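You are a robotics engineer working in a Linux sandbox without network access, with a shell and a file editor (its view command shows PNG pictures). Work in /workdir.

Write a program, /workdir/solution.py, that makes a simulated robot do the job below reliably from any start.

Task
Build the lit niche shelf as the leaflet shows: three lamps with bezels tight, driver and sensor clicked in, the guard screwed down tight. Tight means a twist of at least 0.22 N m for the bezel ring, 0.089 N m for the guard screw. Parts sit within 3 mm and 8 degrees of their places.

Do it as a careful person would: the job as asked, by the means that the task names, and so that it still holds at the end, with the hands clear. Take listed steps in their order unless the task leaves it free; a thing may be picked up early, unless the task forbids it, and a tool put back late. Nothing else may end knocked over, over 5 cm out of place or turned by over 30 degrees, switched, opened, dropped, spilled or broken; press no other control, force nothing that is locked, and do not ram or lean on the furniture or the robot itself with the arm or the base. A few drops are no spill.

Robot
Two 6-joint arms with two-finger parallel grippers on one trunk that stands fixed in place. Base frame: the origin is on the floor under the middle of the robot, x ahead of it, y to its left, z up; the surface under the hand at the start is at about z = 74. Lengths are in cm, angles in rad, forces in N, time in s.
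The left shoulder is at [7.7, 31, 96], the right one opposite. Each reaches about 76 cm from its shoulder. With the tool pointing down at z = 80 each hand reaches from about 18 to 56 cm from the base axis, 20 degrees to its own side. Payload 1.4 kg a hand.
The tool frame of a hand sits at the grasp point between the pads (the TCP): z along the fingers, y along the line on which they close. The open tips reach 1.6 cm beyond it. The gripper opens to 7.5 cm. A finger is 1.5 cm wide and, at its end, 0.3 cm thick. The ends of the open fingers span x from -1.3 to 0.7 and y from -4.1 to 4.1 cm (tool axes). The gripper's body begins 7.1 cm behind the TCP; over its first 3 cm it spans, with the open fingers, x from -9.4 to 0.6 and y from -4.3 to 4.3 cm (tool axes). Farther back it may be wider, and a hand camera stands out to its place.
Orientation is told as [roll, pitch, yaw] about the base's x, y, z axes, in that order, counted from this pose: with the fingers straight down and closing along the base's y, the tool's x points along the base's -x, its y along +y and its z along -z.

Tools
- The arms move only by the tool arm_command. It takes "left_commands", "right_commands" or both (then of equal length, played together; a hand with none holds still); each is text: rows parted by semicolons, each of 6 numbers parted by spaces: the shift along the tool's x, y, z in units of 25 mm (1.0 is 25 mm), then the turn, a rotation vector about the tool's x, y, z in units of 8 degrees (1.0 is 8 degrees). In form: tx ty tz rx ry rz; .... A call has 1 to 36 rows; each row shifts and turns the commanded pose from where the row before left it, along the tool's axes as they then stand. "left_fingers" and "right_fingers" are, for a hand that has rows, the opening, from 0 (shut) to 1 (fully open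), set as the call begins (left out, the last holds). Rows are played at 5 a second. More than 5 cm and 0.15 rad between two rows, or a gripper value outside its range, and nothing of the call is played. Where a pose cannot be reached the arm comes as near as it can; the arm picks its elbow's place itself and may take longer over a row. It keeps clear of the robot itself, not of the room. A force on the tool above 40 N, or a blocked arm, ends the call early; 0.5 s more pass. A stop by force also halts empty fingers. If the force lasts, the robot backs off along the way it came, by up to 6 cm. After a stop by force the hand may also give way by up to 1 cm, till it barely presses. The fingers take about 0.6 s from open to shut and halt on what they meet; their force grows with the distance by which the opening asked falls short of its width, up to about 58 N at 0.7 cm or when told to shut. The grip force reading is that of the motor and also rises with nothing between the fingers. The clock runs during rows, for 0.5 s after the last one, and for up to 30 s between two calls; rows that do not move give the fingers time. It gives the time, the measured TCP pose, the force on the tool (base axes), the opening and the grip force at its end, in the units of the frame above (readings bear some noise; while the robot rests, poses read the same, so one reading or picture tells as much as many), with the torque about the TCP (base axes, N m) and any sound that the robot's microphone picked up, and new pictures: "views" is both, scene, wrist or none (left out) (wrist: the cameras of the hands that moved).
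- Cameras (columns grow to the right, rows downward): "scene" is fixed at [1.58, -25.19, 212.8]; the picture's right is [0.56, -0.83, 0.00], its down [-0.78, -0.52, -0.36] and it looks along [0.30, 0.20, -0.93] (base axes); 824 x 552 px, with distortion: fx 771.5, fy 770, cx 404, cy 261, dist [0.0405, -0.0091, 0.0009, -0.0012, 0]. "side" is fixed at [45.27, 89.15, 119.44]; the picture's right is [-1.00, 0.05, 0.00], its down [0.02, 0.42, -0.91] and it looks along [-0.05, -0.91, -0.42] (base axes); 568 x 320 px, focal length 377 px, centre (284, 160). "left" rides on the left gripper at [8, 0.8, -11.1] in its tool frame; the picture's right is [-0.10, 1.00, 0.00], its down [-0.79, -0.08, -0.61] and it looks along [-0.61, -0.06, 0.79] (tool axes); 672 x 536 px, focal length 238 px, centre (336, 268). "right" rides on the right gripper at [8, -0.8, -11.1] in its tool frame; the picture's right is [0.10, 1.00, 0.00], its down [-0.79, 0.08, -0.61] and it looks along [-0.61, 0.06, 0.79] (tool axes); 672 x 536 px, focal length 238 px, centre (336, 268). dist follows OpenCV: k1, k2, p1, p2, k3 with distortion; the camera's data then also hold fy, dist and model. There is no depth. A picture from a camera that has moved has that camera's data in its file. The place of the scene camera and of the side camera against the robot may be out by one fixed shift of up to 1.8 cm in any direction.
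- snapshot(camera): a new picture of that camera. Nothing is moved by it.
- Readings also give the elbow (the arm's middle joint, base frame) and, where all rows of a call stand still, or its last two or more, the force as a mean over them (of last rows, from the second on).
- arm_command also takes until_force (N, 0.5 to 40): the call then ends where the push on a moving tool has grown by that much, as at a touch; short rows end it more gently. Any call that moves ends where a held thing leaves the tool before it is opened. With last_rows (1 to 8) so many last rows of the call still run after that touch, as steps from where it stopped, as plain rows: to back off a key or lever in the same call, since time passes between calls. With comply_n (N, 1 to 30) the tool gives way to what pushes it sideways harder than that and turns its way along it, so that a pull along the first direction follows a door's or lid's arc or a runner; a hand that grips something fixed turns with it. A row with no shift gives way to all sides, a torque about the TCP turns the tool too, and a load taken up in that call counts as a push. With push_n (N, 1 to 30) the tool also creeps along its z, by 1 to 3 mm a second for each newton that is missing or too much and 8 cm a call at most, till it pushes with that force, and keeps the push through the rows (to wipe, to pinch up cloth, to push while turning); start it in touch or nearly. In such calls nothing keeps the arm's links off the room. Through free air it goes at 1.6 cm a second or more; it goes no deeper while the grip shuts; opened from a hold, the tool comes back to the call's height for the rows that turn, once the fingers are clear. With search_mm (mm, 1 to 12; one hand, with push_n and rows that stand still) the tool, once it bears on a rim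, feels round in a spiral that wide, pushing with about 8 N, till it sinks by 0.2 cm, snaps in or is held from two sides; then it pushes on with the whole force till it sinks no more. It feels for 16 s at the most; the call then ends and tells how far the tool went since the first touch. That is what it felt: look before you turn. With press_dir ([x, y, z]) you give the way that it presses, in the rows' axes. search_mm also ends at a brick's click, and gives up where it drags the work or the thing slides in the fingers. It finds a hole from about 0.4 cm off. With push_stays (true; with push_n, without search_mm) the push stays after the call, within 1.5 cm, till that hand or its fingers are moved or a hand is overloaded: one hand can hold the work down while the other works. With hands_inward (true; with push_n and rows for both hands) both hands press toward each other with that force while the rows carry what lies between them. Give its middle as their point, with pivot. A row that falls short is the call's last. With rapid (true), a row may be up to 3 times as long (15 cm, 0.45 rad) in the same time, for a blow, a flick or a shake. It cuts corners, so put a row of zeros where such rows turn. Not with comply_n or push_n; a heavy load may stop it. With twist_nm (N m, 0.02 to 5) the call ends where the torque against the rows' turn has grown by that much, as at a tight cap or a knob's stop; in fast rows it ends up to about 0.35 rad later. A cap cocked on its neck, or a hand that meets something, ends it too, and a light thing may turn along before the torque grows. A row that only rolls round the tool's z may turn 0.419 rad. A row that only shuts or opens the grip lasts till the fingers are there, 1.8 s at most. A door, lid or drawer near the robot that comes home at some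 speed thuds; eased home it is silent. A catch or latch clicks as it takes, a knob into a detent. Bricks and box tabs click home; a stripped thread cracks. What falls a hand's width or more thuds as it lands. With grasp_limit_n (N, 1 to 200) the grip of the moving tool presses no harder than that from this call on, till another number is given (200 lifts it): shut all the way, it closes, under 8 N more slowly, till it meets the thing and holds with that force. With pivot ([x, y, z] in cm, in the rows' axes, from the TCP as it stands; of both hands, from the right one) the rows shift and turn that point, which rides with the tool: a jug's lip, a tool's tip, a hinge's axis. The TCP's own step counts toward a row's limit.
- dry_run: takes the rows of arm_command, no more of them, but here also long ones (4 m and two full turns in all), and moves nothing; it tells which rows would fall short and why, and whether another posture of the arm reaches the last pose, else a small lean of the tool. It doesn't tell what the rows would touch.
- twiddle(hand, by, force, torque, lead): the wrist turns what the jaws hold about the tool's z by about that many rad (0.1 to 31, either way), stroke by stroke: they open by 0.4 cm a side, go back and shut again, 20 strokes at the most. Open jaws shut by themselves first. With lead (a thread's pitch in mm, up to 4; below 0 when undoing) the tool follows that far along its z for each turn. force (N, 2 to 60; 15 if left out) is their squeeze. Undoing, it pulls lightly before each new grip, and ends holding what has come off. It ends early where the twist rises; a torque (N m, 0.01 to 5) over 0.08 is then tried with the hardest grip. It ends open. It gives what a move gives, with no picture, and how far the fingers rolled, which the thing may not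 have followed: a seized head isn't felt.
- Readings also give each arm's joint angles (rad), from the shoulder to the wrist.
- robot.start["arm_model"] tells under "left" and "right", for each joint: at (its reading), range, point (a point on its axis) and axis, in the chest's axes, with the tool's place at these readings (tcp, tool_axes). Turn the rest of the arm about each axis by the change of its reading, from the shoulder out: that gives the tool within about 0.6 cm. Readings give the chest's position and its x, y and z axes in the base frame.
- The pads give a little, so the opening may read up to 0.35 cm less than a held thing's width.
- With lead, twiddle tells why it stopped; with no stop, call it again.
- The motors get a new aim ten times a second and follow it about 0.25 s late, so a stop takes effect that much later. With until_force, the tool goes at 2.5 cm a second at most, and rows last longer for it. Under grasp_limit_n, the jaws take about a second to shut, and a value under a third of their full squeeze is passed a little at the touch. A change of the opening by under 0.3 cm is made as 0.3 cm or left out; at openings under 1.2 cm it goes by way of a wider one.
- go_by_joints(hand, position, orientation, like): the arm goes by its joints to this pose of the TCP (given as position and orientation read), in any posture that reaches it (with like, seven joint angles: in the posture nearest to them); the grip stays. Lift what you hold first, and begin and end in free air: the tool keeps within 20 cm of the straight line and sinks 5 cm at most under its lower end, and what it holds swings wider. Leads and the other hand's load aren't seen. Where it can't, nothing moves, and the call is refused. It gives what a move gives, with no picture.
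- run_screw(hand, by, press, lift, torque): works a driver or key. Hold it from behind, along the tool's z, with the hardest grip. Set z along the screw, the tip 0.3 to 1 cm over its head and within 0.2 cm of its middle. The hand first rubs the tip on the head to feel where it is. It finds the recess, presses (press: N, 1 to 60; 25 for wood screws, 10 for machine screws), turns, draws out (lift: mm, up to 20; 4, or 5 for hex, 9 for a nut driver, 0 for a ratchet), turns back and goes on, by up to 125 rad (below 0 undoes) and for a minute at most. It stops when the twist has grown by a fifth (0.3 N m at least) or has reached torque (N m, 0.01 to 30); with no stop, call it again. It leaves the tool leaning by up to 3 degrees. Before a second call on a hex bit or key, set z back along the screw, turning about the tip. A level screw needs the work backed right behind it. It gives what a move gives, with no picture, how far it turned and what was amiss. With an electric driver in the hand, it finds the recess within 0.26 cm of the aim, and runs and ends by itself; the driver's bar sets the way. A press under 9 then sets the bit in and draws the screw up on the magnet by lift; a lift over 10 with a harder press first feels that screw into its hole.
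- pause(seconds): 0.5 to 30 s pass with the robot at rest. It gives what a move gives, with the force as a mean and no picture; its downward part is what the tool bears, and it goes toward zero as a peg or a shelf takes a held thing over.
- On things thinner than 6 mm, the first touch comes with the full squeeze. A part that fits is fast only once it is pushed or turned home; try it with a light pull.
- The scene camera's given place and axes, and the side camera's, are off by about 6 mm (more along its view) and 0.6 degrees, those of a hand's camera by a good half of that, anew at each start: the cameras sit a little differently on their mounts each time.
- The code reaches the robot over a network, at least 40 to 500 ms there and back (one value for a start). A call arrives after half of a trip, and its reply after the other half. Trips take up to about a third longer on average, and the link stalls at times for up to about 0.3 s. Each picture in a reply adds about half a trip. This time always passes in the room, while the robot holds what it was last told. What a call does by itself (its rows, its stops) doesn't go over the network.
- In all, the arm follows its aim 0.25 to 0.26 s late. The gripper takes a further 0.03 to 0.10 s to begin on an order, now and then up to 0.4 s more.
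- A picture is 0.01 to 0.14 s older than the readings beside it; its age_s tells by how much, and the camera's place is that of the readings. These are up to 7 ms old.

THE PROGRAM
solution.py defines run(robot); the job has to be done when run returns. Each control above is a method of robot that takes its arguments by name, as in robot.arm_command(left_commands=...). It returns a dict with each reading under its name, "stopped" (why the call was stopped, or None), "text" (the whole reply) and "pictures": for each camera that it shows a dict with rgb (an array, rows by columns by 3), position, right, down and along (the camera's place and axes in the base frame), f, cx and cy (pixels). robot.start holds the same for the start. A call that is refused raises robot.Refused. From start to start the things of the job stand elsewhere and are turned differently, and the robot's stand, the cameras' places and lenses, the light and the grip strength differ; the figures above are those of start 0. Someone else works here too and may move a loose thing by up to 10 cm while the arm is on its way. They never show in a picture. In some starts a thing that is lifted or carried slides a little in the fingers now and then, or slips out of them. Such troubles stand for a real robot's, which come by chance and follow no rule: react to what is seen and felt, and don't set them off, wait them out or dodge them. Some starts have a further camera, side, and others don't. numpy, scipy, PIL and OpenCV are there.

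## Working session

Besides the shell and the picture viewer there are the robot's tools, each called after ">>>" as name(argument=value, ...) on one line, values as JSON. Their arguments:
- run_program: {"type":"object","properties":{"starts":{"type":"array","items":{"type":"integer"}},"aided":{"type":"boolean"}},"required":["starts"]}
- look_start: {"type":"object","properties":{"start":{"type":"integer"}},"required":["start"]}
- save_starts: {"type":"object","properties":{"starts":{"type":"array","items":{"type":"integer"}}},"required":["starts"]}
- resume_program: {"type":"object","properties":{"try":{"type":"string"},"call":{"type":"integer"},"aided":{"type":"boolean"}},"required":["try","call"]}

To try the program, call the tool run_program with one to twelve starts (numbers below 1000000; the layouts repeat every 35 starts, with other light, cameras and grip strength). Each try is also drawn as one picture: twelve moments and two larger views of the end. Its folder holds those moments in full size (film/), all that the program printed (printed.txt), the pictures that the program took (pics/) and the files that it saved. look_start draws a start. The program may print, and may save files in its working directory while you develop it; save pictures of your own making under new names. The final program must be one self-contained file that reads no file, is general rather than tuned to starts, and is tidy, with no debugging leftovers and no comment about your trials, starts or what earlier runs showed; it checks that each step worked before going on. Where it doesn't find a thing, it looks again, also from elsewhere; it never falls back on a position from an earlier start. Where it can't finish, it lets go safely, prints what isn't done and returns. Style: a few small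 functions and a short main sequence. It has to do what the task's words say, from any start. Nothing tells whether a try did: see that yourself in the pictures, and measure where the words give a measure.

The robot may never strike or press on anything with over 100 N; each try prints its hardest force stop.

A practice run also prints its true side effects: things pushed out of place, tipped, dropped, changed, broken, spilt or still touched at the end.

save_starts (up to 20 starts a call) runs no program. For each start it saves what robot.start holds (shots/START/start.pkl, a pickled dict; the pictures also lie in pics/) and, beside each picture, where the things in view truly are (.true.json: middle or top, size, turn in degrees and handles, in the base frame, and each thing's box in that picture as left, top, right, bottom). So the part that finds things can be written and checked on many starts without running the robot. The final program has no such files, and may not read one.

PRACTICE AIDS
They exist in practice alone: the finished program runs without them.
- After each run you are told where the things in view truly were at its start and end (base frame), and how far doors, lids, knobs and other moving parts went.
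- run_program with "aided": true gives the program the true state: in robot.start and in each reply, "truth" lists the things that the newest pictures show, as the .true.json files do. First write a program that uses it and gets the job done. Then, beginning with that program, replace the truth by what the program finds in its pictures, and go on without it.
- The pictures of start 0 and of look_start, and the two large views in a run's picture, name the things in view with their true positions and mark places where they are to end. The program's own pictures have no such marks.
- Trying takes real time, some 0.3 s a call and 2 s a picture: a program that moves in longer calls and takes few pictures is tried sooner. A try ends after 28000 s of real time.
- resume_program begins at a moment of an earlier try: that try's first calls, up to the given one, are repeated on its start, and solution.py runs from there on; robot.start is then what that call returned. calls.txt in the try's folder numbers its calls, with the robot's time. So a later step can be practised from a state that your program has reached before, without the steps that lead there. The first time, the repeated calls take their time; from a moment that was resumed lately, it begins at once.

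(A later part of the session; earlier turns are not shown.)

```bash
cd /workdir && head -c 28000 src/i_skills.py
```

```text
# ---------------------------------------------------------------- finding, taking and putting down

def side_by_side(arm, T, width):
    """Pictures from left and right of a pose of the tool. As the hand doesn't turn, they tell heights well."""
    for side in (-1, 1):
        arm.travel(arm.within_reach(move(*3.5 * side * T[:3, 1] * [1, 1, 0]) @ T, 0.2), width=width)
        yield arm.look()


def examine_screw(rig, arm, guess, place):
    """A screw near this guess as two pictures show it, with its score."""
    sights, point = [], guess.middle
    for view in side_by_side(arm, place, OPEN):
        sights.append((view.eye, spot_screw(rig, view, np.r_[point[:2], rig.surface(point)], 1.4 if sights else 3.0)))
        score, T = max(sights[-1][1], key=lambda match: match[0])
        trace("picture", "examine", arm, view, Part(SCREW, T))
        point = Part(SCREW, T).middle
        if score < 0.3:
            return score, Part(SCREW, T)
    scores = np.mean([[score for score, _ in matches] for _, matches in sights], 0)
    part = Part(SCREW, None)
    for eye, matches in sights:
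        part.pose = matches[np.argmax(scores)][1]
        settle(rig, part, eye)
    return scores.max(), part


def examine_part(rig, arm, guess, place):
    """A part near this guess as one picture shows it, with its score."""
    arm.travel(place, width=OPEN)
    kind, view, foot = guess.kind, arm.look(), np.r_[guess.middle[:2], rig.surface(guess.middle)]
    fit = search_part(view, kind, kind.resting(move(), foot) if kind is SENSOR else guess.pose)
    score, part = fit.share, Part(kind, fit.pose)
    if kind is SENSOR:
        match, T = spot_sensor(view, foot)
        if match > (0.72 if score < 0.66 else 0.9):
            score, part.pose = match, T
        settle(rig, part, view.eye)
    trace("picture", "examine", arm, view, part)
    return score, part


def vantage(rig, kind, point, swing=0.0):
    """An arm and a pose from which its camera sees a point well; for a screw on the shelf, from straight above."""
    if kind is SCREW and rig.surface(point) == SHELF_TOP:
        places, ground = np.array([hand_at([*point[:2], SHELF_TOP + 6.2], yaw, -0.57) for yaw in span(PI, PI / 12)]), Ground(rig)
        cost = np.array([costs(arm, ground, places, OPEN) for arm in rig.arms])
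        if np.isfinite(cost.min()):
            return rig.use(rig.arms[np.argmin(cost.min(1))]), places[np.argmin(cost.min(0))]
    arm = rig.use(rig.nearest(point))
    return arm, arm.viewpoint(point, swing)


def examine(rig, guess):
    """Have a close look at a place where a part may be; gives the part, or None."""
    kind = guess.kind
    arm, place = vantage(rig, kind, guess.middle, (0, 0.5, -0.5)[rig.troubles % 3])
    score, part = (examine_screw if kind is SCREW else examine_part)(rig, arm, guess, place)
    trace("examine", kind.name, arm.side, guess.middle, round(score, 2), part.middle - guess.middle, "tilt", np.degrees(tilt_of(part.pose)).round())
    done = any(other.kind is kind and norm(other.middle - part.middle) < 1.5 for other in rig.on_shelf())
    if kind is not SCREW:
        return part if score > 0.71 and not done else None
    in_cup = norm((carry(rig.trays[1], SENSOR_CUP) - part.middle)[:2]) < 1.3    # the empty cup looks like a screw's head
    on_other = any(other.kind is not SCREW and other.distance(part.middle) < 0.2 for other in rig.likely())
    return part if score > 0.39 and not (done or in_cup or on_other) else None


def find(rig, kind):
    """A loose part of a kind, seen from close by. Those that were missed before come last."""
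    for closely in (False, True):
        rig.survey(closely)
        guesses = [part for part in rig.strays[:4] + rig.loose if part.kind is kind]
        for guess in sorted(guesses, key=lambda part: rig.missed(part) // 3):
            if part := examine(rig, guess):
                rig.strays = [other for other in rig.strays if other.distance(part.middle) > 5]
                return part
    raise Trouble(f"no loose {kind.name} is in sight")


def follow(rig, arm, part, view, reach):
    """Correct the pose of a part by this picture."""
    trace("picture", "high" if reach > 1 else "hover", arm, view, part)
    part.pose = rig.sight_shelf(arm, view) if part.kind is SHELF else track(rig, view, part, reach)
    if part.kind.lying:
        settle(rig, part, view.eye)


def approach(rig, arm, part, grasp):
    """Bring the open fingers just over a part, looking at it on the way."""
    kind, part.sightings = part.kind, []
    high = raised(part.pose @ grasp, kind.depth + 4 + 7 * kind.lying * max(-(part.pose @ grasp)[2, 0], 0) / 1.4)
    if kind.lying:
        for view in side_by_side(arm, high, opening(kind)):
            follow(rig, arm, part, view, 1.4)
        arm.travel(raised(part.pose @ grasp, 3))
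    else:
        arm.travel(arm.within_reach(high), width=opening(kind))
        follow(rig, arm, part, arm.look(), 1.4)
    arm.rehearse(raised(part.pose @ grasp, kind.depth + 0.7), within=0.1, tries=2)
    if kind is not SHELF and not kind.lying:
        follow(rig, arm, part, arm.look(), 0.6)


def touch_down(arm, part, grasp):
    """Lower the open fingers on what a screw lies on. That height tells where on the line of sight the screw is."""
    sight = part.pose[:3, 3] - np.mean([eye for eye, _ in part.sightings], 0)
    for _ in range(4):
        arm.lower(raised(part.pose @ grasp, -0.65), 1.5)
        rise = carry(arm.pose, hand_points(arm.width))[:, 2].min() - carry(part.pose, SCREW.outline())[:, 2].min()
        shift = sight * rise / sight[2]
        part.pose = move(*shift) @ part.pose
        trace("touch", 10 * shift, 10 * (arm.pose - part.pose @ grasp)[:3, 3])
        if norm((arm.pose - part.pose @ grasp)[:2, 3]) < 0.22 and rise > -0.35:
            return
        if abs(part.middle[2] - TABLE - 2) > 3:
            break
    raise Trouble("the fingers met something beside the guard screw")


def reach_down(arm, part, grasp):
    """Lower the open fingers round a part that stands free."""
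    goal = part.pose @ grasp
    miss = arm.lower(goal, part.kind.depth + 0.7)
    trace("lowered", miss * [10, 10, 10, 57, 57, 57])
    if miss[2] > 0.2:
        arm.send([arm.aim_at(raised(goal, -min(miss[2], 0.5)))], rest=1)
    if (arm.pose - goal)[2, 3] > 0.5:
        raise Trouble(f"the fingers met something beside the {part.kind.name}")


def pick(rig, arm, part, grasp):
    """Take a part; gives whether it sits in the fingers as planned."""
    kind, grazing = part.kind, part.kind is SCREW and part.pose[2, 2] < 0.9
    rig.misses.append(part.pose @ grasp)
    rig.strays = [part] * (kind is not SHELF) + rig.strays
    approach(rig, rig.use(arm), part, grasp)
    (touch_down if grazing else reach_down)(arm, part, grasp)
    held = move(*carry(inv(arm.pose), (part.pose @ grasp)[:3, 3]) * [1, 0, 1]) @ inv(grasp)
    arm.shut(45 if kind in (SCREW, SHELF) else 30)
    trace("shut", arm.width, arm.squeeze)
    firm = abs(arm.width - kind.width) < 0.2 + 0.02 * kind.width
    if not firm and not (kind is SCREW and arm.width > 0.25):
        raise Trouble(f"the fingers did not get the {kind.name}")
    arm.load, arm.weight, arm.origin = Part(kind, held), kind.weight, arm.pose
    rig.strays = [other for other in rig.strays if other is not part]
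    rig.misses.pop()
    on_head = kind is SCREW and not grazing and part.pose[2, 3] < rig.surface(part.middle) + 1.15
    return firm and not on_head


def check_hold(arm):
    if not arm.holds:
        raise Trouble(f"the {arm.load.kind.name} slipped out of the fingers")


def let_go(rig, arm):
    """Open the fingers and go up; gives the part where it should now be."""
    part = Part(arm.load.kind, arm.pose @ arm.load.pose)
    arm.load, arm.weight = None, 0.0
    rig.strays.insert(0, part)
    arm.press(0)
    arm.open(opening(part.kind))
    arm.straight(arm.within_reach(raised(arm.pose, part.kind.depth + 2.5)), step=1.0)
    return part


def put(rig, arm, T=None):
    """Put the load down in this pose, or else at a free place nearby, if need be tilted as it is held or where it lay."""
    kind = arm.load.kind
    if T is None:
        ground, held = Ground(rig), arm.pose @ arm.load.pose
        points = ground.free_places(kind, held[:3, 3])
        proper = [T for point in points for T in rests(kind, point)]
        anyhow = [kind.resting(turn(a * Z) @ move(*-held[:3, 3]) @ held, point) for point in points for a in span(PI, PI / 6)]
        cost = costs(arm, ground, np.reshape(proper + anyhow, (-1, 4, 4)) @ inv(arm.load.pose), opening(kind))
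        cost += pin_costs(kind, [T[2, 3] - kind.height for T in proper + anyhow])
        cost[len(proper):] += 10
        T = (proper + anyhow + [raised(arm.origin @ arm.load.pose, 0.3)])[np.argmin(np.r_[cost, 25])]
    arm.straight(arm.within_reach(raised(arm.pose, 2)), step=1.0)
    arm.travel(raised(T @ inv(arm.load.pose), 3))
    check_hold(arm)
    arm.lower(raised(T @ inv(arm.load.pose), -0.4), 1.0)
    let_go(rig, arm)


def shove(rig, ground, height, ways):
    """Push something of this height with the shut fingertips; gives how far they went.

    Each of the `ways` to choose from has a cost, the point on the ground where the fingers meet the thing, and a shift.
    """
    turns = np.array([hand_at(0 * Z, yaw, tilt) @ turn(roll * Z) for yaw in np.arange(24) * PI / 12
                      for tilt in (0, 0.3, 0.6, 0.8, 0.95, 1.07) for roll in np.arange(-3, 4) * PI / 6])
    tips, options = carry_all(turns, fingertips()), []
    lowest = tips[..., 2].min(1)
    for cost, point, shift in ways:
        way, starts = shift / norm(shift), turns.copy()
        weights = np.exp(tips @ way / 0.1) * (tips[..., 2] < lowest[:, None] + 0.8 * height)
        leading = (tips * weights[..., None]).sum(1) / weights.sum(1)[:, None]
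        starts[:, :3, 3] = point - 0.8 * way - np.c_[leading[:, :2], lowest]
        for arm in rig.arms:
            total = cost + sum(costs(arm, ground, T, 0, 0.6) for T in (starts, move(*shift + 0.5 * Z) @ starts)) / 3
            options.append((total.min(), arm, starts[np.argmin(total)], shift + 0.8 * way))
    total, arm, start, shift = min(options, key=lambda option: option[0], default=(np.inf,) * 4)
    if np.isinf(total):
        raise Unreachable("no hand reaches far enough")
    trace("shove", arm.side, start[:3, 3], shift, total.round(1), "tilt", np.degrees(PI - tilt_of(start)).round(), "lean", np.degrees(np.arcsin(start[2, 1])).round())
    rig.use(arm).travel(arm.within_reach(raised(start, height + 2), 0.05), width=0, grasp_limit_n=12)
    arm.rehearse(raised(start, height + 0.5), within=0.2, tries=1)
    arm.lower(raised(start, -0.6), height + 1.1)
    trace("shove down", 10 * (arm.pose - raised(start, -0.6))[:3, 3])
    way, short, beyond = shift / norm(shift), 0, 0
    for _ in range(4):      # the soft arm falls short by more, the heavier the thing is
        beyond = min(beyond + short, 4.5)
        arm.straight(move(*shift + beyond * way) @ raised(start, -0.6 - 0.12 * beyond), step=0.5, rest=1)
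        short = norm(shift) - (arm.pose - start)[:3, 3] @ way
        trace("shove end", round(beyond, 1), 10 * (arm.pose - move(*shift) @ start)[:3, 3], arm.reply[arm.side + "_contact_force"])
        if short < 0.8:
            break
    arm.straight(arm.within_reach(raised(arm.pose, 3), 0.05))
    return shift - (short + 0.8) * way


def rake(rig, part, topple=False):
    """Push a part that the hands can't take well toward a better place, or push it high up so that it falls over."""
    kind, ground, ways = part.kind, Ground(rig, part), []
    outline = carry(part.pose, kind.outline())
    foot = np.r_[part.middle[:2], rig.surface(part.middle)]

    def badness(shift):
        remote = abs(norm(abs((foot + shift)[:2]) - [6, 30]) - 38)
        return max(remote, 12) + 2 * max(0, kind.radius + 2.5 - sample(ground.room, cells(foot + shift)))

    for way in arc(0 * Z, 1, Z, 24)[:, :3]:
        behind = foot + way * ((outline - foot) @ way).min()
        for length in [2.5] if topple else [2, 4, 6]:
            swept = outline + np.arange(0.5, length + 0.6, 0.5)[:, None, None] * way
            uphill = (ground.under(swept).max(1) > max(foot[2] + 0.4, ground.under(outline).max())).any()
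            gain = badness(0 * way) - badness(length * way)
            if (gain > 0.7 or topple) and not uphill and carry(inv(rig.edge), swept)[..., 0].min() > 2:
                ways.append((length - 3 * gain, behind + 1.5 * topple * Z, length * way))
    rig.misses.append(part.pose)
    top = outline[:, 2].max() - foot[2] - topple
    try:
        shift = shove(rig, ground, top, ways)
    except Unreachable:  # with no finger behind it, it may yet come along with a finger on its top
        shift = shove(rig, ground, 0.2, [(cost, foot + top * Z + 0.8 * shift / norm(shift), shift) for cost, _, shift in ways])
    rig.strays[:0] = [Part(kind, move(*share * shift) @ part.pose) for share in (0.8, 0.2)]


def open_corner(rig, part):
    """If a screw lies in the corner between the table and a tray, push that tray aside; gives whether it did."""
    if part.kind is not SCREW or any(part.distance(point) < 3.5 for point in rig.corners):
        return False
    for n, tray in enumerate(rig.trays):
        at = carry(inv(tray), part.middle)
        if at[2] < 0.1 and gap(tray, TRAY, part.middle) < 1.5:
            axis = np.argmax(abs(at[:2]) - TRAY)
            out, along = np.sign(at[axis]) * np.eye(3)[axis], np.eye(3)[1 - axis]
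            ways = [(abs(x) / 5, carry(tray, (TRAY[axis] + 0.4) * out + x * along - 0.8 * Z), -2.6 * tray[:3, :3] @ out)
                    for x in span(10, 1) if 3 < abs(x - at[1 - axis]) < 7]
            rig.corners.append(part.middle)
            with suppress(Unreachable):
                rig.trays[n] = move(*0.8 * shove(rig, Ground(rig, part), 0.9, ways)) @ tray
                rig.strays.insert(0, part)
                return True
    return False


# ---------------------------------------------------------------- fitting

def sight(rig, arm, seat):
    """Look at the load and the shelf; gives the pose of the tool at which the load would be in its seat."""
    view = arm.look()
    check_hold(arm)
    trace("picture", "sight", arm, view, Part(arm.load.kind, arm.pose @ arm.load.pose))
    arm.load.pose = track_load(view, arm.pose, arm.load)
    return rig.sight_shelf(arm, view) @ seat @ inv(arm.load.pose)


def off_seat(arm, goal):
    """How far the load is over its seat and beside it, and how far it leans."""
    here, there = arm.pose @ arm.load.pose, goal @ arm.load.pose
    trace("off seat", (here - there)[:3, 3] * 10, step_of(inv(there) @ here)[3:] * 57)
    return (here - there)[2, 3], norm((here - there)[:2, 3]), norm(step_of(inv(there) @ here)[3:5])


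def wiggle(arm, goal, radius, twist):
    """Slide the load round in a spiral while it bears on the rim."""
    part, t = goal @ arm.load.pose, np.arange(1, 25) / 24
    path = [move(*radius * min(k + 0.3, 1) * np.array([np.cos(6 * PI * k), np.sin(6 * PI * k), 0]))
            @ part @ turn(twist * np.sin(10 * PI * k) * Z) @ inv(arm.load.pose) for k in t]
    arm.send([arm.aim_at(T) for T in path + [goal]], rest=1)


def bring(rig, arm, seat):
    """Carry the load over a seat; gives the seat, turned as is best for the hand and as high as the load stays at first."""
    kind = arm.load.kind
    seats = likes(kind, raised(seat, kind.short))
    seat = seats[np.argmin(fitting_costs(rig, arm, Ground(rig), rig.shelf @ seats @ inv(arm.load.pose), kind))]
    arm.straight(arm.within_reach(raised(arm.pose, 2)), step=1.0)
    arm.travel(raised(rig.shelf @ seat @ inv(arm.load.pose), kind.entry - kind.short + 1.5))
    return seat


NUDGES = 0.13 * np.array([[0, 0], [0, 0], [1, 0], [-1, 0], [0, 1], [0, -1]])


def insert(rig, arm, seat):
    """Bring the load down into its seat."""
    kind, goal = arm.load.kind, sight(rig, arm, seat)
    rim, planned = kind.entry - kind.short, arm.pose
    for k, nudge in enumerate(NUDGES):
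        if norm(step_of(inv(planned) @ goal)[3:5]) > 0.33:
            raise Trouble(f"the {kind.name} has tipped in the fingers")
        arm.rehearse(raised(goal, rim + 0.5))
        goal = sight(rig, arm, seat)
        aim = move(*goal[:3, :2] @ nudge) @ raised(goal, -0.25)
        arm.lower(aim, rim + 0.55)
        if off_seat(arm, goal)[0] > 0.2:
            wiggle(arm, aim, 0.3, 0.03 * bool(kind.ways))
        goal = sight(rig, arm, seat)
        height, aside, lean = off_seat(arm, goal)
        if (height < 0.3 and lean < 0.07) or (k > 0 and height < min(rim - 0.5, 0.6) and aside < 0.2):
            return
    raise Trouble(f"the {kind.name} does not go in")


def straighten_screw(rig, arm, seat, aim, goal):
    """Bring the head of a screw over its tip, which is in the hole."""
    for _ in range(3):
        if off_seat(arm, goal)[1] < 0.11:
            return
        aim = move(*1.3 * (goal - arm.pose)[:2, 3]) @ aim
        arm.send([arm.aim_at(aim, 1.5)], rest=2)
        goal = sight(rig, arm, seat)


def insert_screw(rig, arm, seat):
    """Tap the screw on the guard's tab, then where the hole should be, till it sinks deeper than on the tab."""
    goal, on_tab = sight(rig, arm, seat), []
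    ways = np.c_[np.cross(goal[:3, 1], Z), goal[:3, 1]] * [[1], [1], [0]]
    for nudge in np.array([[0, 0.45], *NUDGES, [0, -0.45], [0, 0], [0.26, 0], [-0.26, 0]]):
        arm.rehearse(raised(move(*ways @ nudge) @ goal, 0.9), tries=2)
        aim = raised(move(*ways @ nudge) @ sight(rig, arm, seat), -0.5)
        arm.lower(aim, 1.4)
        goal = sight(rig, arm, seat)
        height, aside, _ = off_seat(arm, goal)
        if abs(nudge[1]) > 0.4:
            on_tab.append(height)
        elif height < min(max(on_tab) - 0.13, 0.5) and aside < 0.35:
            return straighten_screw(rig, arm, seat, aim, goal)
    raise Trouble("the guard screw does not go in")


def check_seat(rig, arm, kind, seat, over=0.0):
    """See that a part sits in its seat, or this far over it."""
    view = arm.look()
    want = rig.sight_shelf(arm, view, Part(kind, rig.shelf @ raised(seat, over))) @ raised(seat, over)
    view.pose = arm.pose @ arm.mount
    trace("picture", "check", arm, view, Part(kind, want))
    T = track(rig, view, Part(kind, want), 0.6)
    shift, turned = on_level(view, T[:3, 3], want[2, 3]) - want[:3, 3], step_of(inv(want) @ T)[3:]
    trace("check", kind.name, shift * 10, (T - want)[2, 3] * 10, turned * 57)
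    most_turn = {SENSOR: 0.3, DRIVER: 0.06, GUARD: 0.06}.get(kind, 0.12)
    if norm(shift) > (0.2 if kind in (SCREW, MODULE) else 0.3) or norm(turned) > most_turn:
        raise Trouble(f"the {kind.name} does not sit right")


def click_in(rig, part):
    """Press a part home with the shut fingers."""
    kind, seat, offset = part.kind, part.pose, 3.0 * X * (part.kind is DRIVER)
    point = carry(rig.shelf @ raised(seat, kind.short), offset)
    arm = rig.use(rig.nearest(point))
    way = point[:2] - arm.shoulder
    hand = hand_at(1.55 * Z, np.arctan2(way[1], way[0]))
    arm.travel(raised(move(*point) @ hand, 2.5), width=0, grasp_limit_n=12)
    goal = move(*carry(rig.sight_shelf(arm, arm.look()) @ raised(seat, kind.short), offset)) @ hand
    arm.rehearse(raised(goal, 0.6))
    arm.lower(raised(goal, -0.3), 0.4)
    arm.clicked = False
    for force in (8, 15, 21, 26, 30, 34, 38, 41, 44, 47, 50):
        arm.press(force, goal)
        trace("press", force, (arm.pose - goal)[:3, 3] * 10, arm.reply[arm.side + "_contact_force"], arm.clicked)
        if arm.clicked:
            break
    arm.press(0, goal)
    arm.straight(raised(goal, 3), width=OPEN)
    if not arm.clicked:
        raise Trouble(f"the {kind.name} does not click in")
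    check_seat(rig, arm, kind, seat)


def longest_stroke(rig, point, yaws):
    """The arm that can turn the farthest over a point without a break, and the yaws of that turn."""
    poses = np.array([hand_at(point, yaw) for yaw in yaws])
    for spare in (0.11, 0.05):
        runs = []
        for arm in sorted(rig.arms, key=lambda arm: norm(point[:2] - arm.shoulder)):
            good = np.flatnonzero((arm.margins(poses) - [0, 0, spare, spare - 0.05, 0, 0.1, 0]).min(-1) > 0.04)
            runs += [(arm, yaws[run[:27]]) for run in np.split(good, np.flatnonzero(np.diff(good) > 1) + 1)]
        arm, run = max(runs, key=lambda run: len(run[1]))
        if len(run) > 8:
            return arm, run
    raise Trouble("no hand can turn there")


class Wrench:
    """A hand that turns a ring or a screw clockwise, stroke by stroke. Its fingertips go to `tips` in the shelf's frame."""

    def __init__(self, rig, part, tips, yaws, width):
        self.rig, self.part, self.tool, self.width = rig, part, tips + 1.55 * Z, width
        self.arm, self.yaws = longest_stroke(rig, carry(rig.shelf, self.tool), yaws)
        self.strokes, self.twists, self.resisted, self.shelf = 0, [], 0, rig.shelf
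        self.slack = 0.3 if part.kind is SCREW else 0.55    # how high the fingers may stay and still be round it
        rig.use(self.arm).travel(hand_at(carry(rig.shelf, self.tool + 3 * Z), np.median(self.yaws)), width=width)
        self.centre()
        self.engage()

    def centre(self):
        """Look where the shelf is now, as it may slide."""
        covered = Part(self.part.kind, self.rig.shelf @ raised(self.part.pose, self.part.kind.short))
        view = self.arm.look()
        self.point = carry(self.rig.sight_shelf(self.arm, view, covered), self.tool)
        trace("picture", "centre", self.arm, view, covered)
        trace("centre", self.arm.side, len(self.yaws), self.point * 10, np.degrees(yaw_of(self.rig.shelf)).round(1))
        if self.part.kind is SCREW and abs(yaw_of(inv(self.shelf) @ self.rig.shelf)) > 0.15:
            raise Trouble("the shelf has turned")

    def engage(self):
        """Come down round the part."""
        start = hand_at(self.point, self.yaws[0])
        self.arm.travel(raised(start, 3), width=self.width)
        for _ in range(3):
            self.arm.rehearse(raised(start, 2.1), within=0.1, tries=2)
            if self.arm.lower(start, 2.1)[2] < self.slack:
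                return
        raise Trouble(f"the fingers do not come down round the {self.part.kind.name}")

    def aims(self, yaws, push=0.0):
        return np.array([self.arm.aim_at(hand_at(self.point, yaw), push) for yaw in yaws])

    def leave(self):
        self.arm.straight(raised(self.arm.pose, 4), step=1.0)

    def come_back(self, done):
        """Roll back with open fingers. The wrist's lean, which would stick where the grip left it, runs in from one side."""
        arm = self.arm
        for _ in range(3):
            aims = self.aims(np.r_[self.yaws[done:0:-1], self.yaws[0] - [0.06, 0.02, 0, 0]])
            aims[:, 4] -= np.linspace(0.035, 0, len(aims))
            arm.send(aims)
            miss, done = arm.pose[:2, 3] - self.point[:2], 3
            arm.bias[:2] = np.clip(arm.bias[:2] - 0.5 * miss, -0.4, 0.4)
            trace("    back", miss * 10)
            if norm(miss) < 0.25:
                return
        raise Stopped("the fingers do not come back round the part")

    def hop_back(self, done):
        """The same by way of the air, where there is no room to roll the open fingers."""
        arm, hands = self.arm, [hand_at(self.point, yaw) for yaw in self.yaws[done::-1]]
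        arm.send([arm.aim_at(T) for T in [raised(hands[0], z) for z in (1, 2, 2.6)] + [raised(T, 2.6) for T in hands]])
        miss = arm.lower(hands[-1], 2.1)
        trace("    hop", miss[:3] * 10)
        if miss[2] > self.slack or norm(miss[:2]) > 0.3:
            raise Stopped("the fingers do not come back round the part")
        arm.bias[:2] = np.clip(arm.bias[:2] - 0.5 * miss[:2], -0.4, 0.4)

    @property
    def tight(self):
        """Whether a ring's twist, which bends the wrist, has twice been well over that of the free thread."""
        return self.part.kind is BEZEL and len(self.twists) > 1 and min(self.twists[-2:]) > min(np.median(self.twists), 0.15) + 0.28

    def probe(self, push):
        """Begin the turn in small steps, to feel whether a screw at once resists with the twist that it should."""
        try:
            self.arm.send(self.aims(self.yaws[0] - 0.04 * np.arange(1, 9), push), twist_nm=0.09)
        except Stopped as stop:
            self.resisted += "torque" in str(stop)
        trace("     probe", self.resisted, self.arm.squeeze, self.arm.width, round(wrap(self.yaws[0] - yaw_of(self.arm.pose @ DOWN)), 2))

    def turn(self, push, freely, skip):
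        """Turn with shut fingers; after `freely` rad in small steps, till the part is tight."""
        arm, fast = self.arm, self.yaws[self.yaws[0] - self.yaws <= max(freely, 0)]
        for yaws in [fast[skip:], *np.arange(fast[-1] - 0.065, self.yaws[-1] - 0.01, -0.065)[:, None]]:
            arm.send(self.aims(yaws, push))
            self.twists.append(STIFFNESS[5] * (arm.q - arm.aim)[5] * arm.sign)
            if self.tight:
                break
        trace("     end", round(self.yaws[0] - yaws[-1], 1), arm.width, arm.squeeze, (arm.pose[:3, 3] - self.point) * 10, "twists", np.round(100 * np.array(self.twists[-14 if len(fast) < len(self.yaws) else -1:])).astype(int))

    def stroke(self, grip, push, freely=np.inf):
        """Grip, turn, let go and come back. With no grip given, it is the hardest one and the twist is tried."""
        arm, kind = self.arm, self.part.kind
        if grip:
            arm.shut(grip)
        else:
            arm.clench(kind.width)
        trace("stroke", round(self.part.turned, 1), arm.width, arm.squeeze, (arm.pose[:3, 3] - self.point) * 10)
        if abs(arm.width - kind.width) > 0.25:
            raise Trouble(f"the fingers did not get the {kind.name}")
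        if not grip:
            self.probe(push)
        with suppress(Stopped):
            self.turn(push, freely, 0 if grip else 3)
        yaw, smooth = yaw_of(arm.pose @ DOWN), not arm.reply["stopped"] and norm(arm.pose[:2, 3] - self.point[:2]) < 0.6
        done = int(np.argmin(abs(wrap(self.yaws - yaw))))
        self.part.turned, self.strokes = self.part.turned + self.yaws[0] - self.yaws[done], self.strokes + 1
        if self.strokes > 60:
            raise Trouble(f"the {kind.name} does not turn")
        with suppress(Stopped):
            arm.send(self.aims([yaw, yaw]), width=self.width)
            if self.tight:
                return
            if smooth and self.strokes % 2 == 0:
                self.centre()
            if smooth:
                return self.hop_back(done) if kind is SCREW else self.come_back(done)
        self.leave()
        self.centre()
        self.engage()


def tighten_bezel(rig, part):
    """Turn the ring on till it is tight. Its thread has a little over two and a half turns at the least."""
    wrench = Wrench(rig, part, carry(part.pose, -1.2 * Z), np.arange(3.4, -3.4, -0.13), 7.4)
    while not wrench.tight:
        if part.turned > 27:
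            raise Trouble("the bezel ring does not get tight")
        felt = wrench.twists and wrench.twists[-1] > 0.4
        wrench.stroke(26, 8, 0 if felt else 15.5 - part.turned)
    wrench.leave()
    check_seat(rig, wrench.arm, BEZEL, part.pose)


def standing_out(wrench):
    """How far a screw's head stands over its seat, as the shut fingers feel it against the guard's top."""
    arm, rig, head = wrench.arm, wrench.rig, wrench.part.pose[:3, 3]
    top = np.r_[POCKET[:2] + 0.65 * (head - POCKET)[:2], GUARD.seats[0][2, 3]]
    yaw = np.median(wrench.yaws)
    wrench.leave()
    arm.travel(hand_at(carry(rig.shelf, head + 4 * Z), yaw), width=0, grasp_limit_n=12)
    shelf = rig.sight_shelf(arm, arm.look())
    high, level = (arm.feel(hand_at(carry(shelf, point + 1.55 * Z), yaw), over) for point, over in ((head, 1.0), (top, 0.3)))
    trace("standing", 10 * high, 10 * level)
    arm.straight(raised(arm.pose, 2))
    wrench.engage()
    return high - level


def tighten_screw(rig, part):
   
```

```bash
cd /workdir && tail -c +27950 src/i_skills.py && cat src/j_main.py
```

```text
rn high - level


def tighten_screw(rig, part):
    """Turn the screw down with the fingertips, and on in the hardest grip till it is tight and they slip on its head."""
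    out = np.sign(part.pose[0, 3] - POCKET[0])
    facing = wrap(yaw_of(rig.shelf) + PI * (out < 0))
    wrench = Wrench(rig, part, carry(part.pose, [0.1 * out, 0, -0.5]), facing - span(1.7, 0.13), 1.35)
    goal = 33
    for _ in range(4):
        while part.turned < goal:
            wrench.stroke(45, 2)
        standing = standing_out(wrench)
        goal = part.turned + 36 * max(standing, 0) + 1
        for _ in range(7 * (abs(standing) < 0.25)):
            wrench.stroke(None, 4)
            if wrench.resisted > 1:
                return wrench.leave()
    raise Trouble("the guard screw does not get tight")


# ---------------------------------------------------------------- the job

TRIES = 12


def clear_hand(rig, arm):
    """Bring a hand into free air, and put down what it still holds."""
    if arm.load and not arm.holds:
        lost = Part(arm.load.kind, arm.pose @ arm.load.pose)
        rig.strays.insert(0, Part(lost.kind, lost.kind.resting(turn(yaw_of(lost.pose) * Z), np.r_[lost.middle[:2], rig.surface(lost.middle)])))
        arm.load, arm.weight = None, 0.0
    if arm.load and arm.load.kind is SHELF:
        arm.straight(raised(arm.pose, SHELF_TOP - 0.5 - (arm.pose @ arm.load.pose)[2, 3]), step=0.5, rest=2)
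        let_go(rig, arm)
    if not arm.load:
        arm.open(min(arm.width + 1.5, OPEN))
    with suppress(Stopped):
        arm.straight(arm.within_reach(raised(arm.pose, 4)), step=1.0)
    arm.jump(arm.aloft(arm.pose))
    if arm.load:
        put(rig, arm)


def recover(rig):
    """After trouble: have both hands empty and parked, and see whether the shelf has moved."""
    for _ in range(3):
        with suppress(*MISHAPS):
            for arm in rig.arms:
                if not arm.parked:
                    clear_hand(rig, arm)
            return rig.refind_shelf()
        trace("TROUBLE in recovery", Trouble(LAST[0]))
    if any(arm.holds for arm in rig.arms):
        raise Trouble("a part could not be put down")


def shelf_goal(rig):
    """Where both arms reach all of the shelf: near the table's edge, between the trays."""
    middle = (rig.trays[0][1, 3] + rig.trays[1][1, 3]) / 2
    edge = carry(rig.edge, middle * Y)[0]
    yaw = -PI / 2 if edge < 26 and abs(wrap(yaw_of(rig.shelf) + PI / 2)) < 0.8 else PI / 2
    return move(max(min(edge + 9, 38), edge + 7.3, 32), middle, SHELF_TOP) @ turn(yaw * Z)


def make_room(rig, goal):
    """Set aside the parts that lie where the shelf is to go."""
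    room, shelf = Part(SHELF, goal), Part(SHELF, rig.shelf)

    def in_the_way(part):
        return part and room.distance(part.middle) < max(part.kind.radius + 0.8, 3.2) and shelf.distance(part.middle) > 0

    for _ in range(10):
        rig.survey()
        guesses = rig.likely() + [part for part in rig.loose if part.kind is SCREW][2:]
        part = next(filter(in_the_way, (examine(rig, guess) for guess in filter(in_the_way, guesses))), None)
        if part is None:
            return
        rig.bare &= room.distance(GRID) > 3
        fetch(rig, part, None)
    raise Trouble("there is no room for the shelf")


def move_shelf(rig):
    goal, shelf = shelf_goal(rig), Part(SHELF, rig.shelf)
    trace("goal", goal[:3, 3], yaw_of(goal), "from", shelf.pose[:3, 3], yaw_of(shelf.pose))
    make_room(rig, goal)
    arm, grasp, _, _ = plan(rig, shelf, goal)
    pick(rig, arm, shelf, grasp)
    path = np.array([between(shelf.pose, goal, t) for t in np.linspace(0, 1, 25)])
    underside = shifted(move(), span(15, 1), span(8.5, 0.85))[:, :3, 3]
    lift = Ground(rig, shelf).under(carry_all(path, underside)).max() - TABLE + 1.2
    arm.send([arm.aim_at(raised(path[0], z) @ inv(arm.load.pose)) for z in np.linspace(0, lift, 6)], rest=1)
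    trace("lifted", lift, arm.width, arm.reply[arm.side + "_contact_force"], (arm.pose @ arm.load.pose - path[0])[:3, 3])
    check_hold(arm)
    arm.send([arm.aim_at(raised(T, lift) @ inv(arm.load.pose)) for T in path])
    check_hold(arm)
    arm.lower(raised(goal, -0.5) @ inv(arm.load.pose), lift)
    rig.put_shelf(let_go(rig, arm).pose, 1.0, 0.05)
    rig.study_shelf()


def sits(rig, kind, seat, over):
    """Whether a part sits in its seat, or this far over it."""
    arm, place = vantage(rig, kind, carry(rig.shelf, seat[:3, 3] + over * Z))
    arm.travel(place, width=OPEN)
    rig.sight_shelf(arm, arm.look(), Part(kind, rig.shelf @ seat))
    with suppress(Trouble):
        check_seat(rig, arm, kind, seat, over)
        return True
    return False


def already_in(rig, part, seat):
    """The seat, turned as the part is, if the part that was just examined sits in it; else None."""
    kind = part.kind
    seat = min(likes(kind, seat), key=lambda T: norm(step_of(inv(rig.shelf @ T) @ part.pose)[3:]))
    away = norm((rig.shelf @ raised(seat, kind.short) - part.pose)[:3, 3] * [1, 1, kind is not SCREW])
    return seat if away < (1.2 if kind is SCREW else 0.7) and sits(rig, kind, seat, kind.short) else None


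def fetch(rig, part, seat):
    """Gives the arm that holds the part ready for its seat, or None if the part could only be brought to a better place."""
    if open_corner(rig, part):
        return None
    if part.kind is SCREW and not part.lies and rig.surface(part.middle) < SHELF_TOP and rig.missed(part) % 3 < 2:
        if gap(rig.trays[1] @ move(*SCREW_BLOCK), (1.5, 3.2), part.middle) > 0:
            with suppress(Unreachable):
                return rake(rig, part, topple=True)     # from above, one can't tell which of its ends is up
    try:
        arm, grasp, stage, risk = plan(rig, part, seat)
    except Unreachable:
        return rake(rig, part)
    if risk > 6 and norm(part.middle[:2] - arm.shoulder) > 60:
        with suppress(Unreachable):
            return rake(rig, part)
    return arm if pick(rig, arm, part, grasp) and stage is None else put(rig, arm, stage)


def install(rig, arm, seat):
    """Put the load into a seat; gives the seat, turned as the part is."""
    kind, seat = arm.load.kind, bring(rig, arm, seat)
    (insert_screw if kind is SCREW else insert)(rig, arm, seat)
    let_go(rig, arm)
    check_seat(rig, arm, kind, raised(seat, -kind.short), kind.short)
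    rig.strays.pop(0)
    return raised(seat, -kind.short)


def still_seated(rig, part):
    """Look whether a part that isn't fast has stayed in its seat. If not, it counts as loose again."""
    if sits(rig, part.kind, part.pose, part.kind.short):
        return True
    rig.fitted.remove(part)
    rig.strays.insert(0, Part(part.kind, rig.shelf @ part.pose))
    return False


def seat_part(rig, kind, seat):
    """Find a part and bring it to its seat, if need be by way of the table."""
    beneath = [part for part in rig.fitted if part.distance(seat[:3, 3]) < 2 and not part.fast and rig.wanted(SCREW) == 2][-1:]
    for _ in range(14):
        part = find(rig, kind)
        if rig.troubles and beneath and part.distance(carry(rig.shelf, seat[:3, 3])) > 5:
            if not still_seated(rig, beneath.pop()):
                return
        pose = already_in(rig, part, seat)
        if pose is None and (arm := fetch(rig, part, rig.shelf @ seat)):
            pose = install(rig, arm, seat)
        if pose is not None:
            return rig.fitted.append(Part(kind, pose))
    raise Trouble(f"the {kind.name} can't be taken the right way up")


def fasten(rig, part):
    """Screw or click a seated part home."""
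    if rig.troubles and part.turned < 5 and not still_seated(rig, part):
        return
    {BEZEL: tighten_bezel, SCREW: tighten_screw}.get(part.kind, click_in)(rig, part)
    part.fast = True


def steps_left(rig):
    """What remains to be done, in the leaflet's order, each with its name. Both screws go in before they are tightened."""
    steps, last = [], []
    for kind in PARTS:
        for seat in kind.seats:
            part = rig.seated(kind, seat)
            if part is None:
                steps.append((f"seating a {kind.name}", seat_part, kind, seat))
            if kind.short and not (part and part.fast):
                (last if kind is SCREW else steps).append((f"fastening a {kind.name}", fasten, part))
    return steps + last


def persist(rig, step, *arguments):
    """Do a step, trying again after trouble."""
    for rig.troubles in range(TRIES):
        try:
            return step(rig, *arguments)
        except MISHAPS as trouble:
            trace("TROUBLE", trouble)
            last = trouble
            recover(rig)
    raise Trouble(last)


def build(rig):
    persist(rig, Rig.calibrate)
    persist(rig, move_shelf)
    for _ in range(2 * len(steps_left(rig))):
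        for _, step, *arguments in steps_left(rig)[:1]:
            persist(rig, step, *arguments)


def run(robot):
    rig = Rig(robot)
    trace("rig", rig)
    try:
        build(rig)
    except MISHAPS as trouble:
        print("Stopped:", trouble)
    for arm in rig.arms:
        with suppress(*MISHAPS):
            if arm.load:
                clear_hand(rig, arm)
            arm.park()
    if steps_left(rig):
        print("Not done:", ", ".join(name for name, *_ in steps_left(rig)))
```

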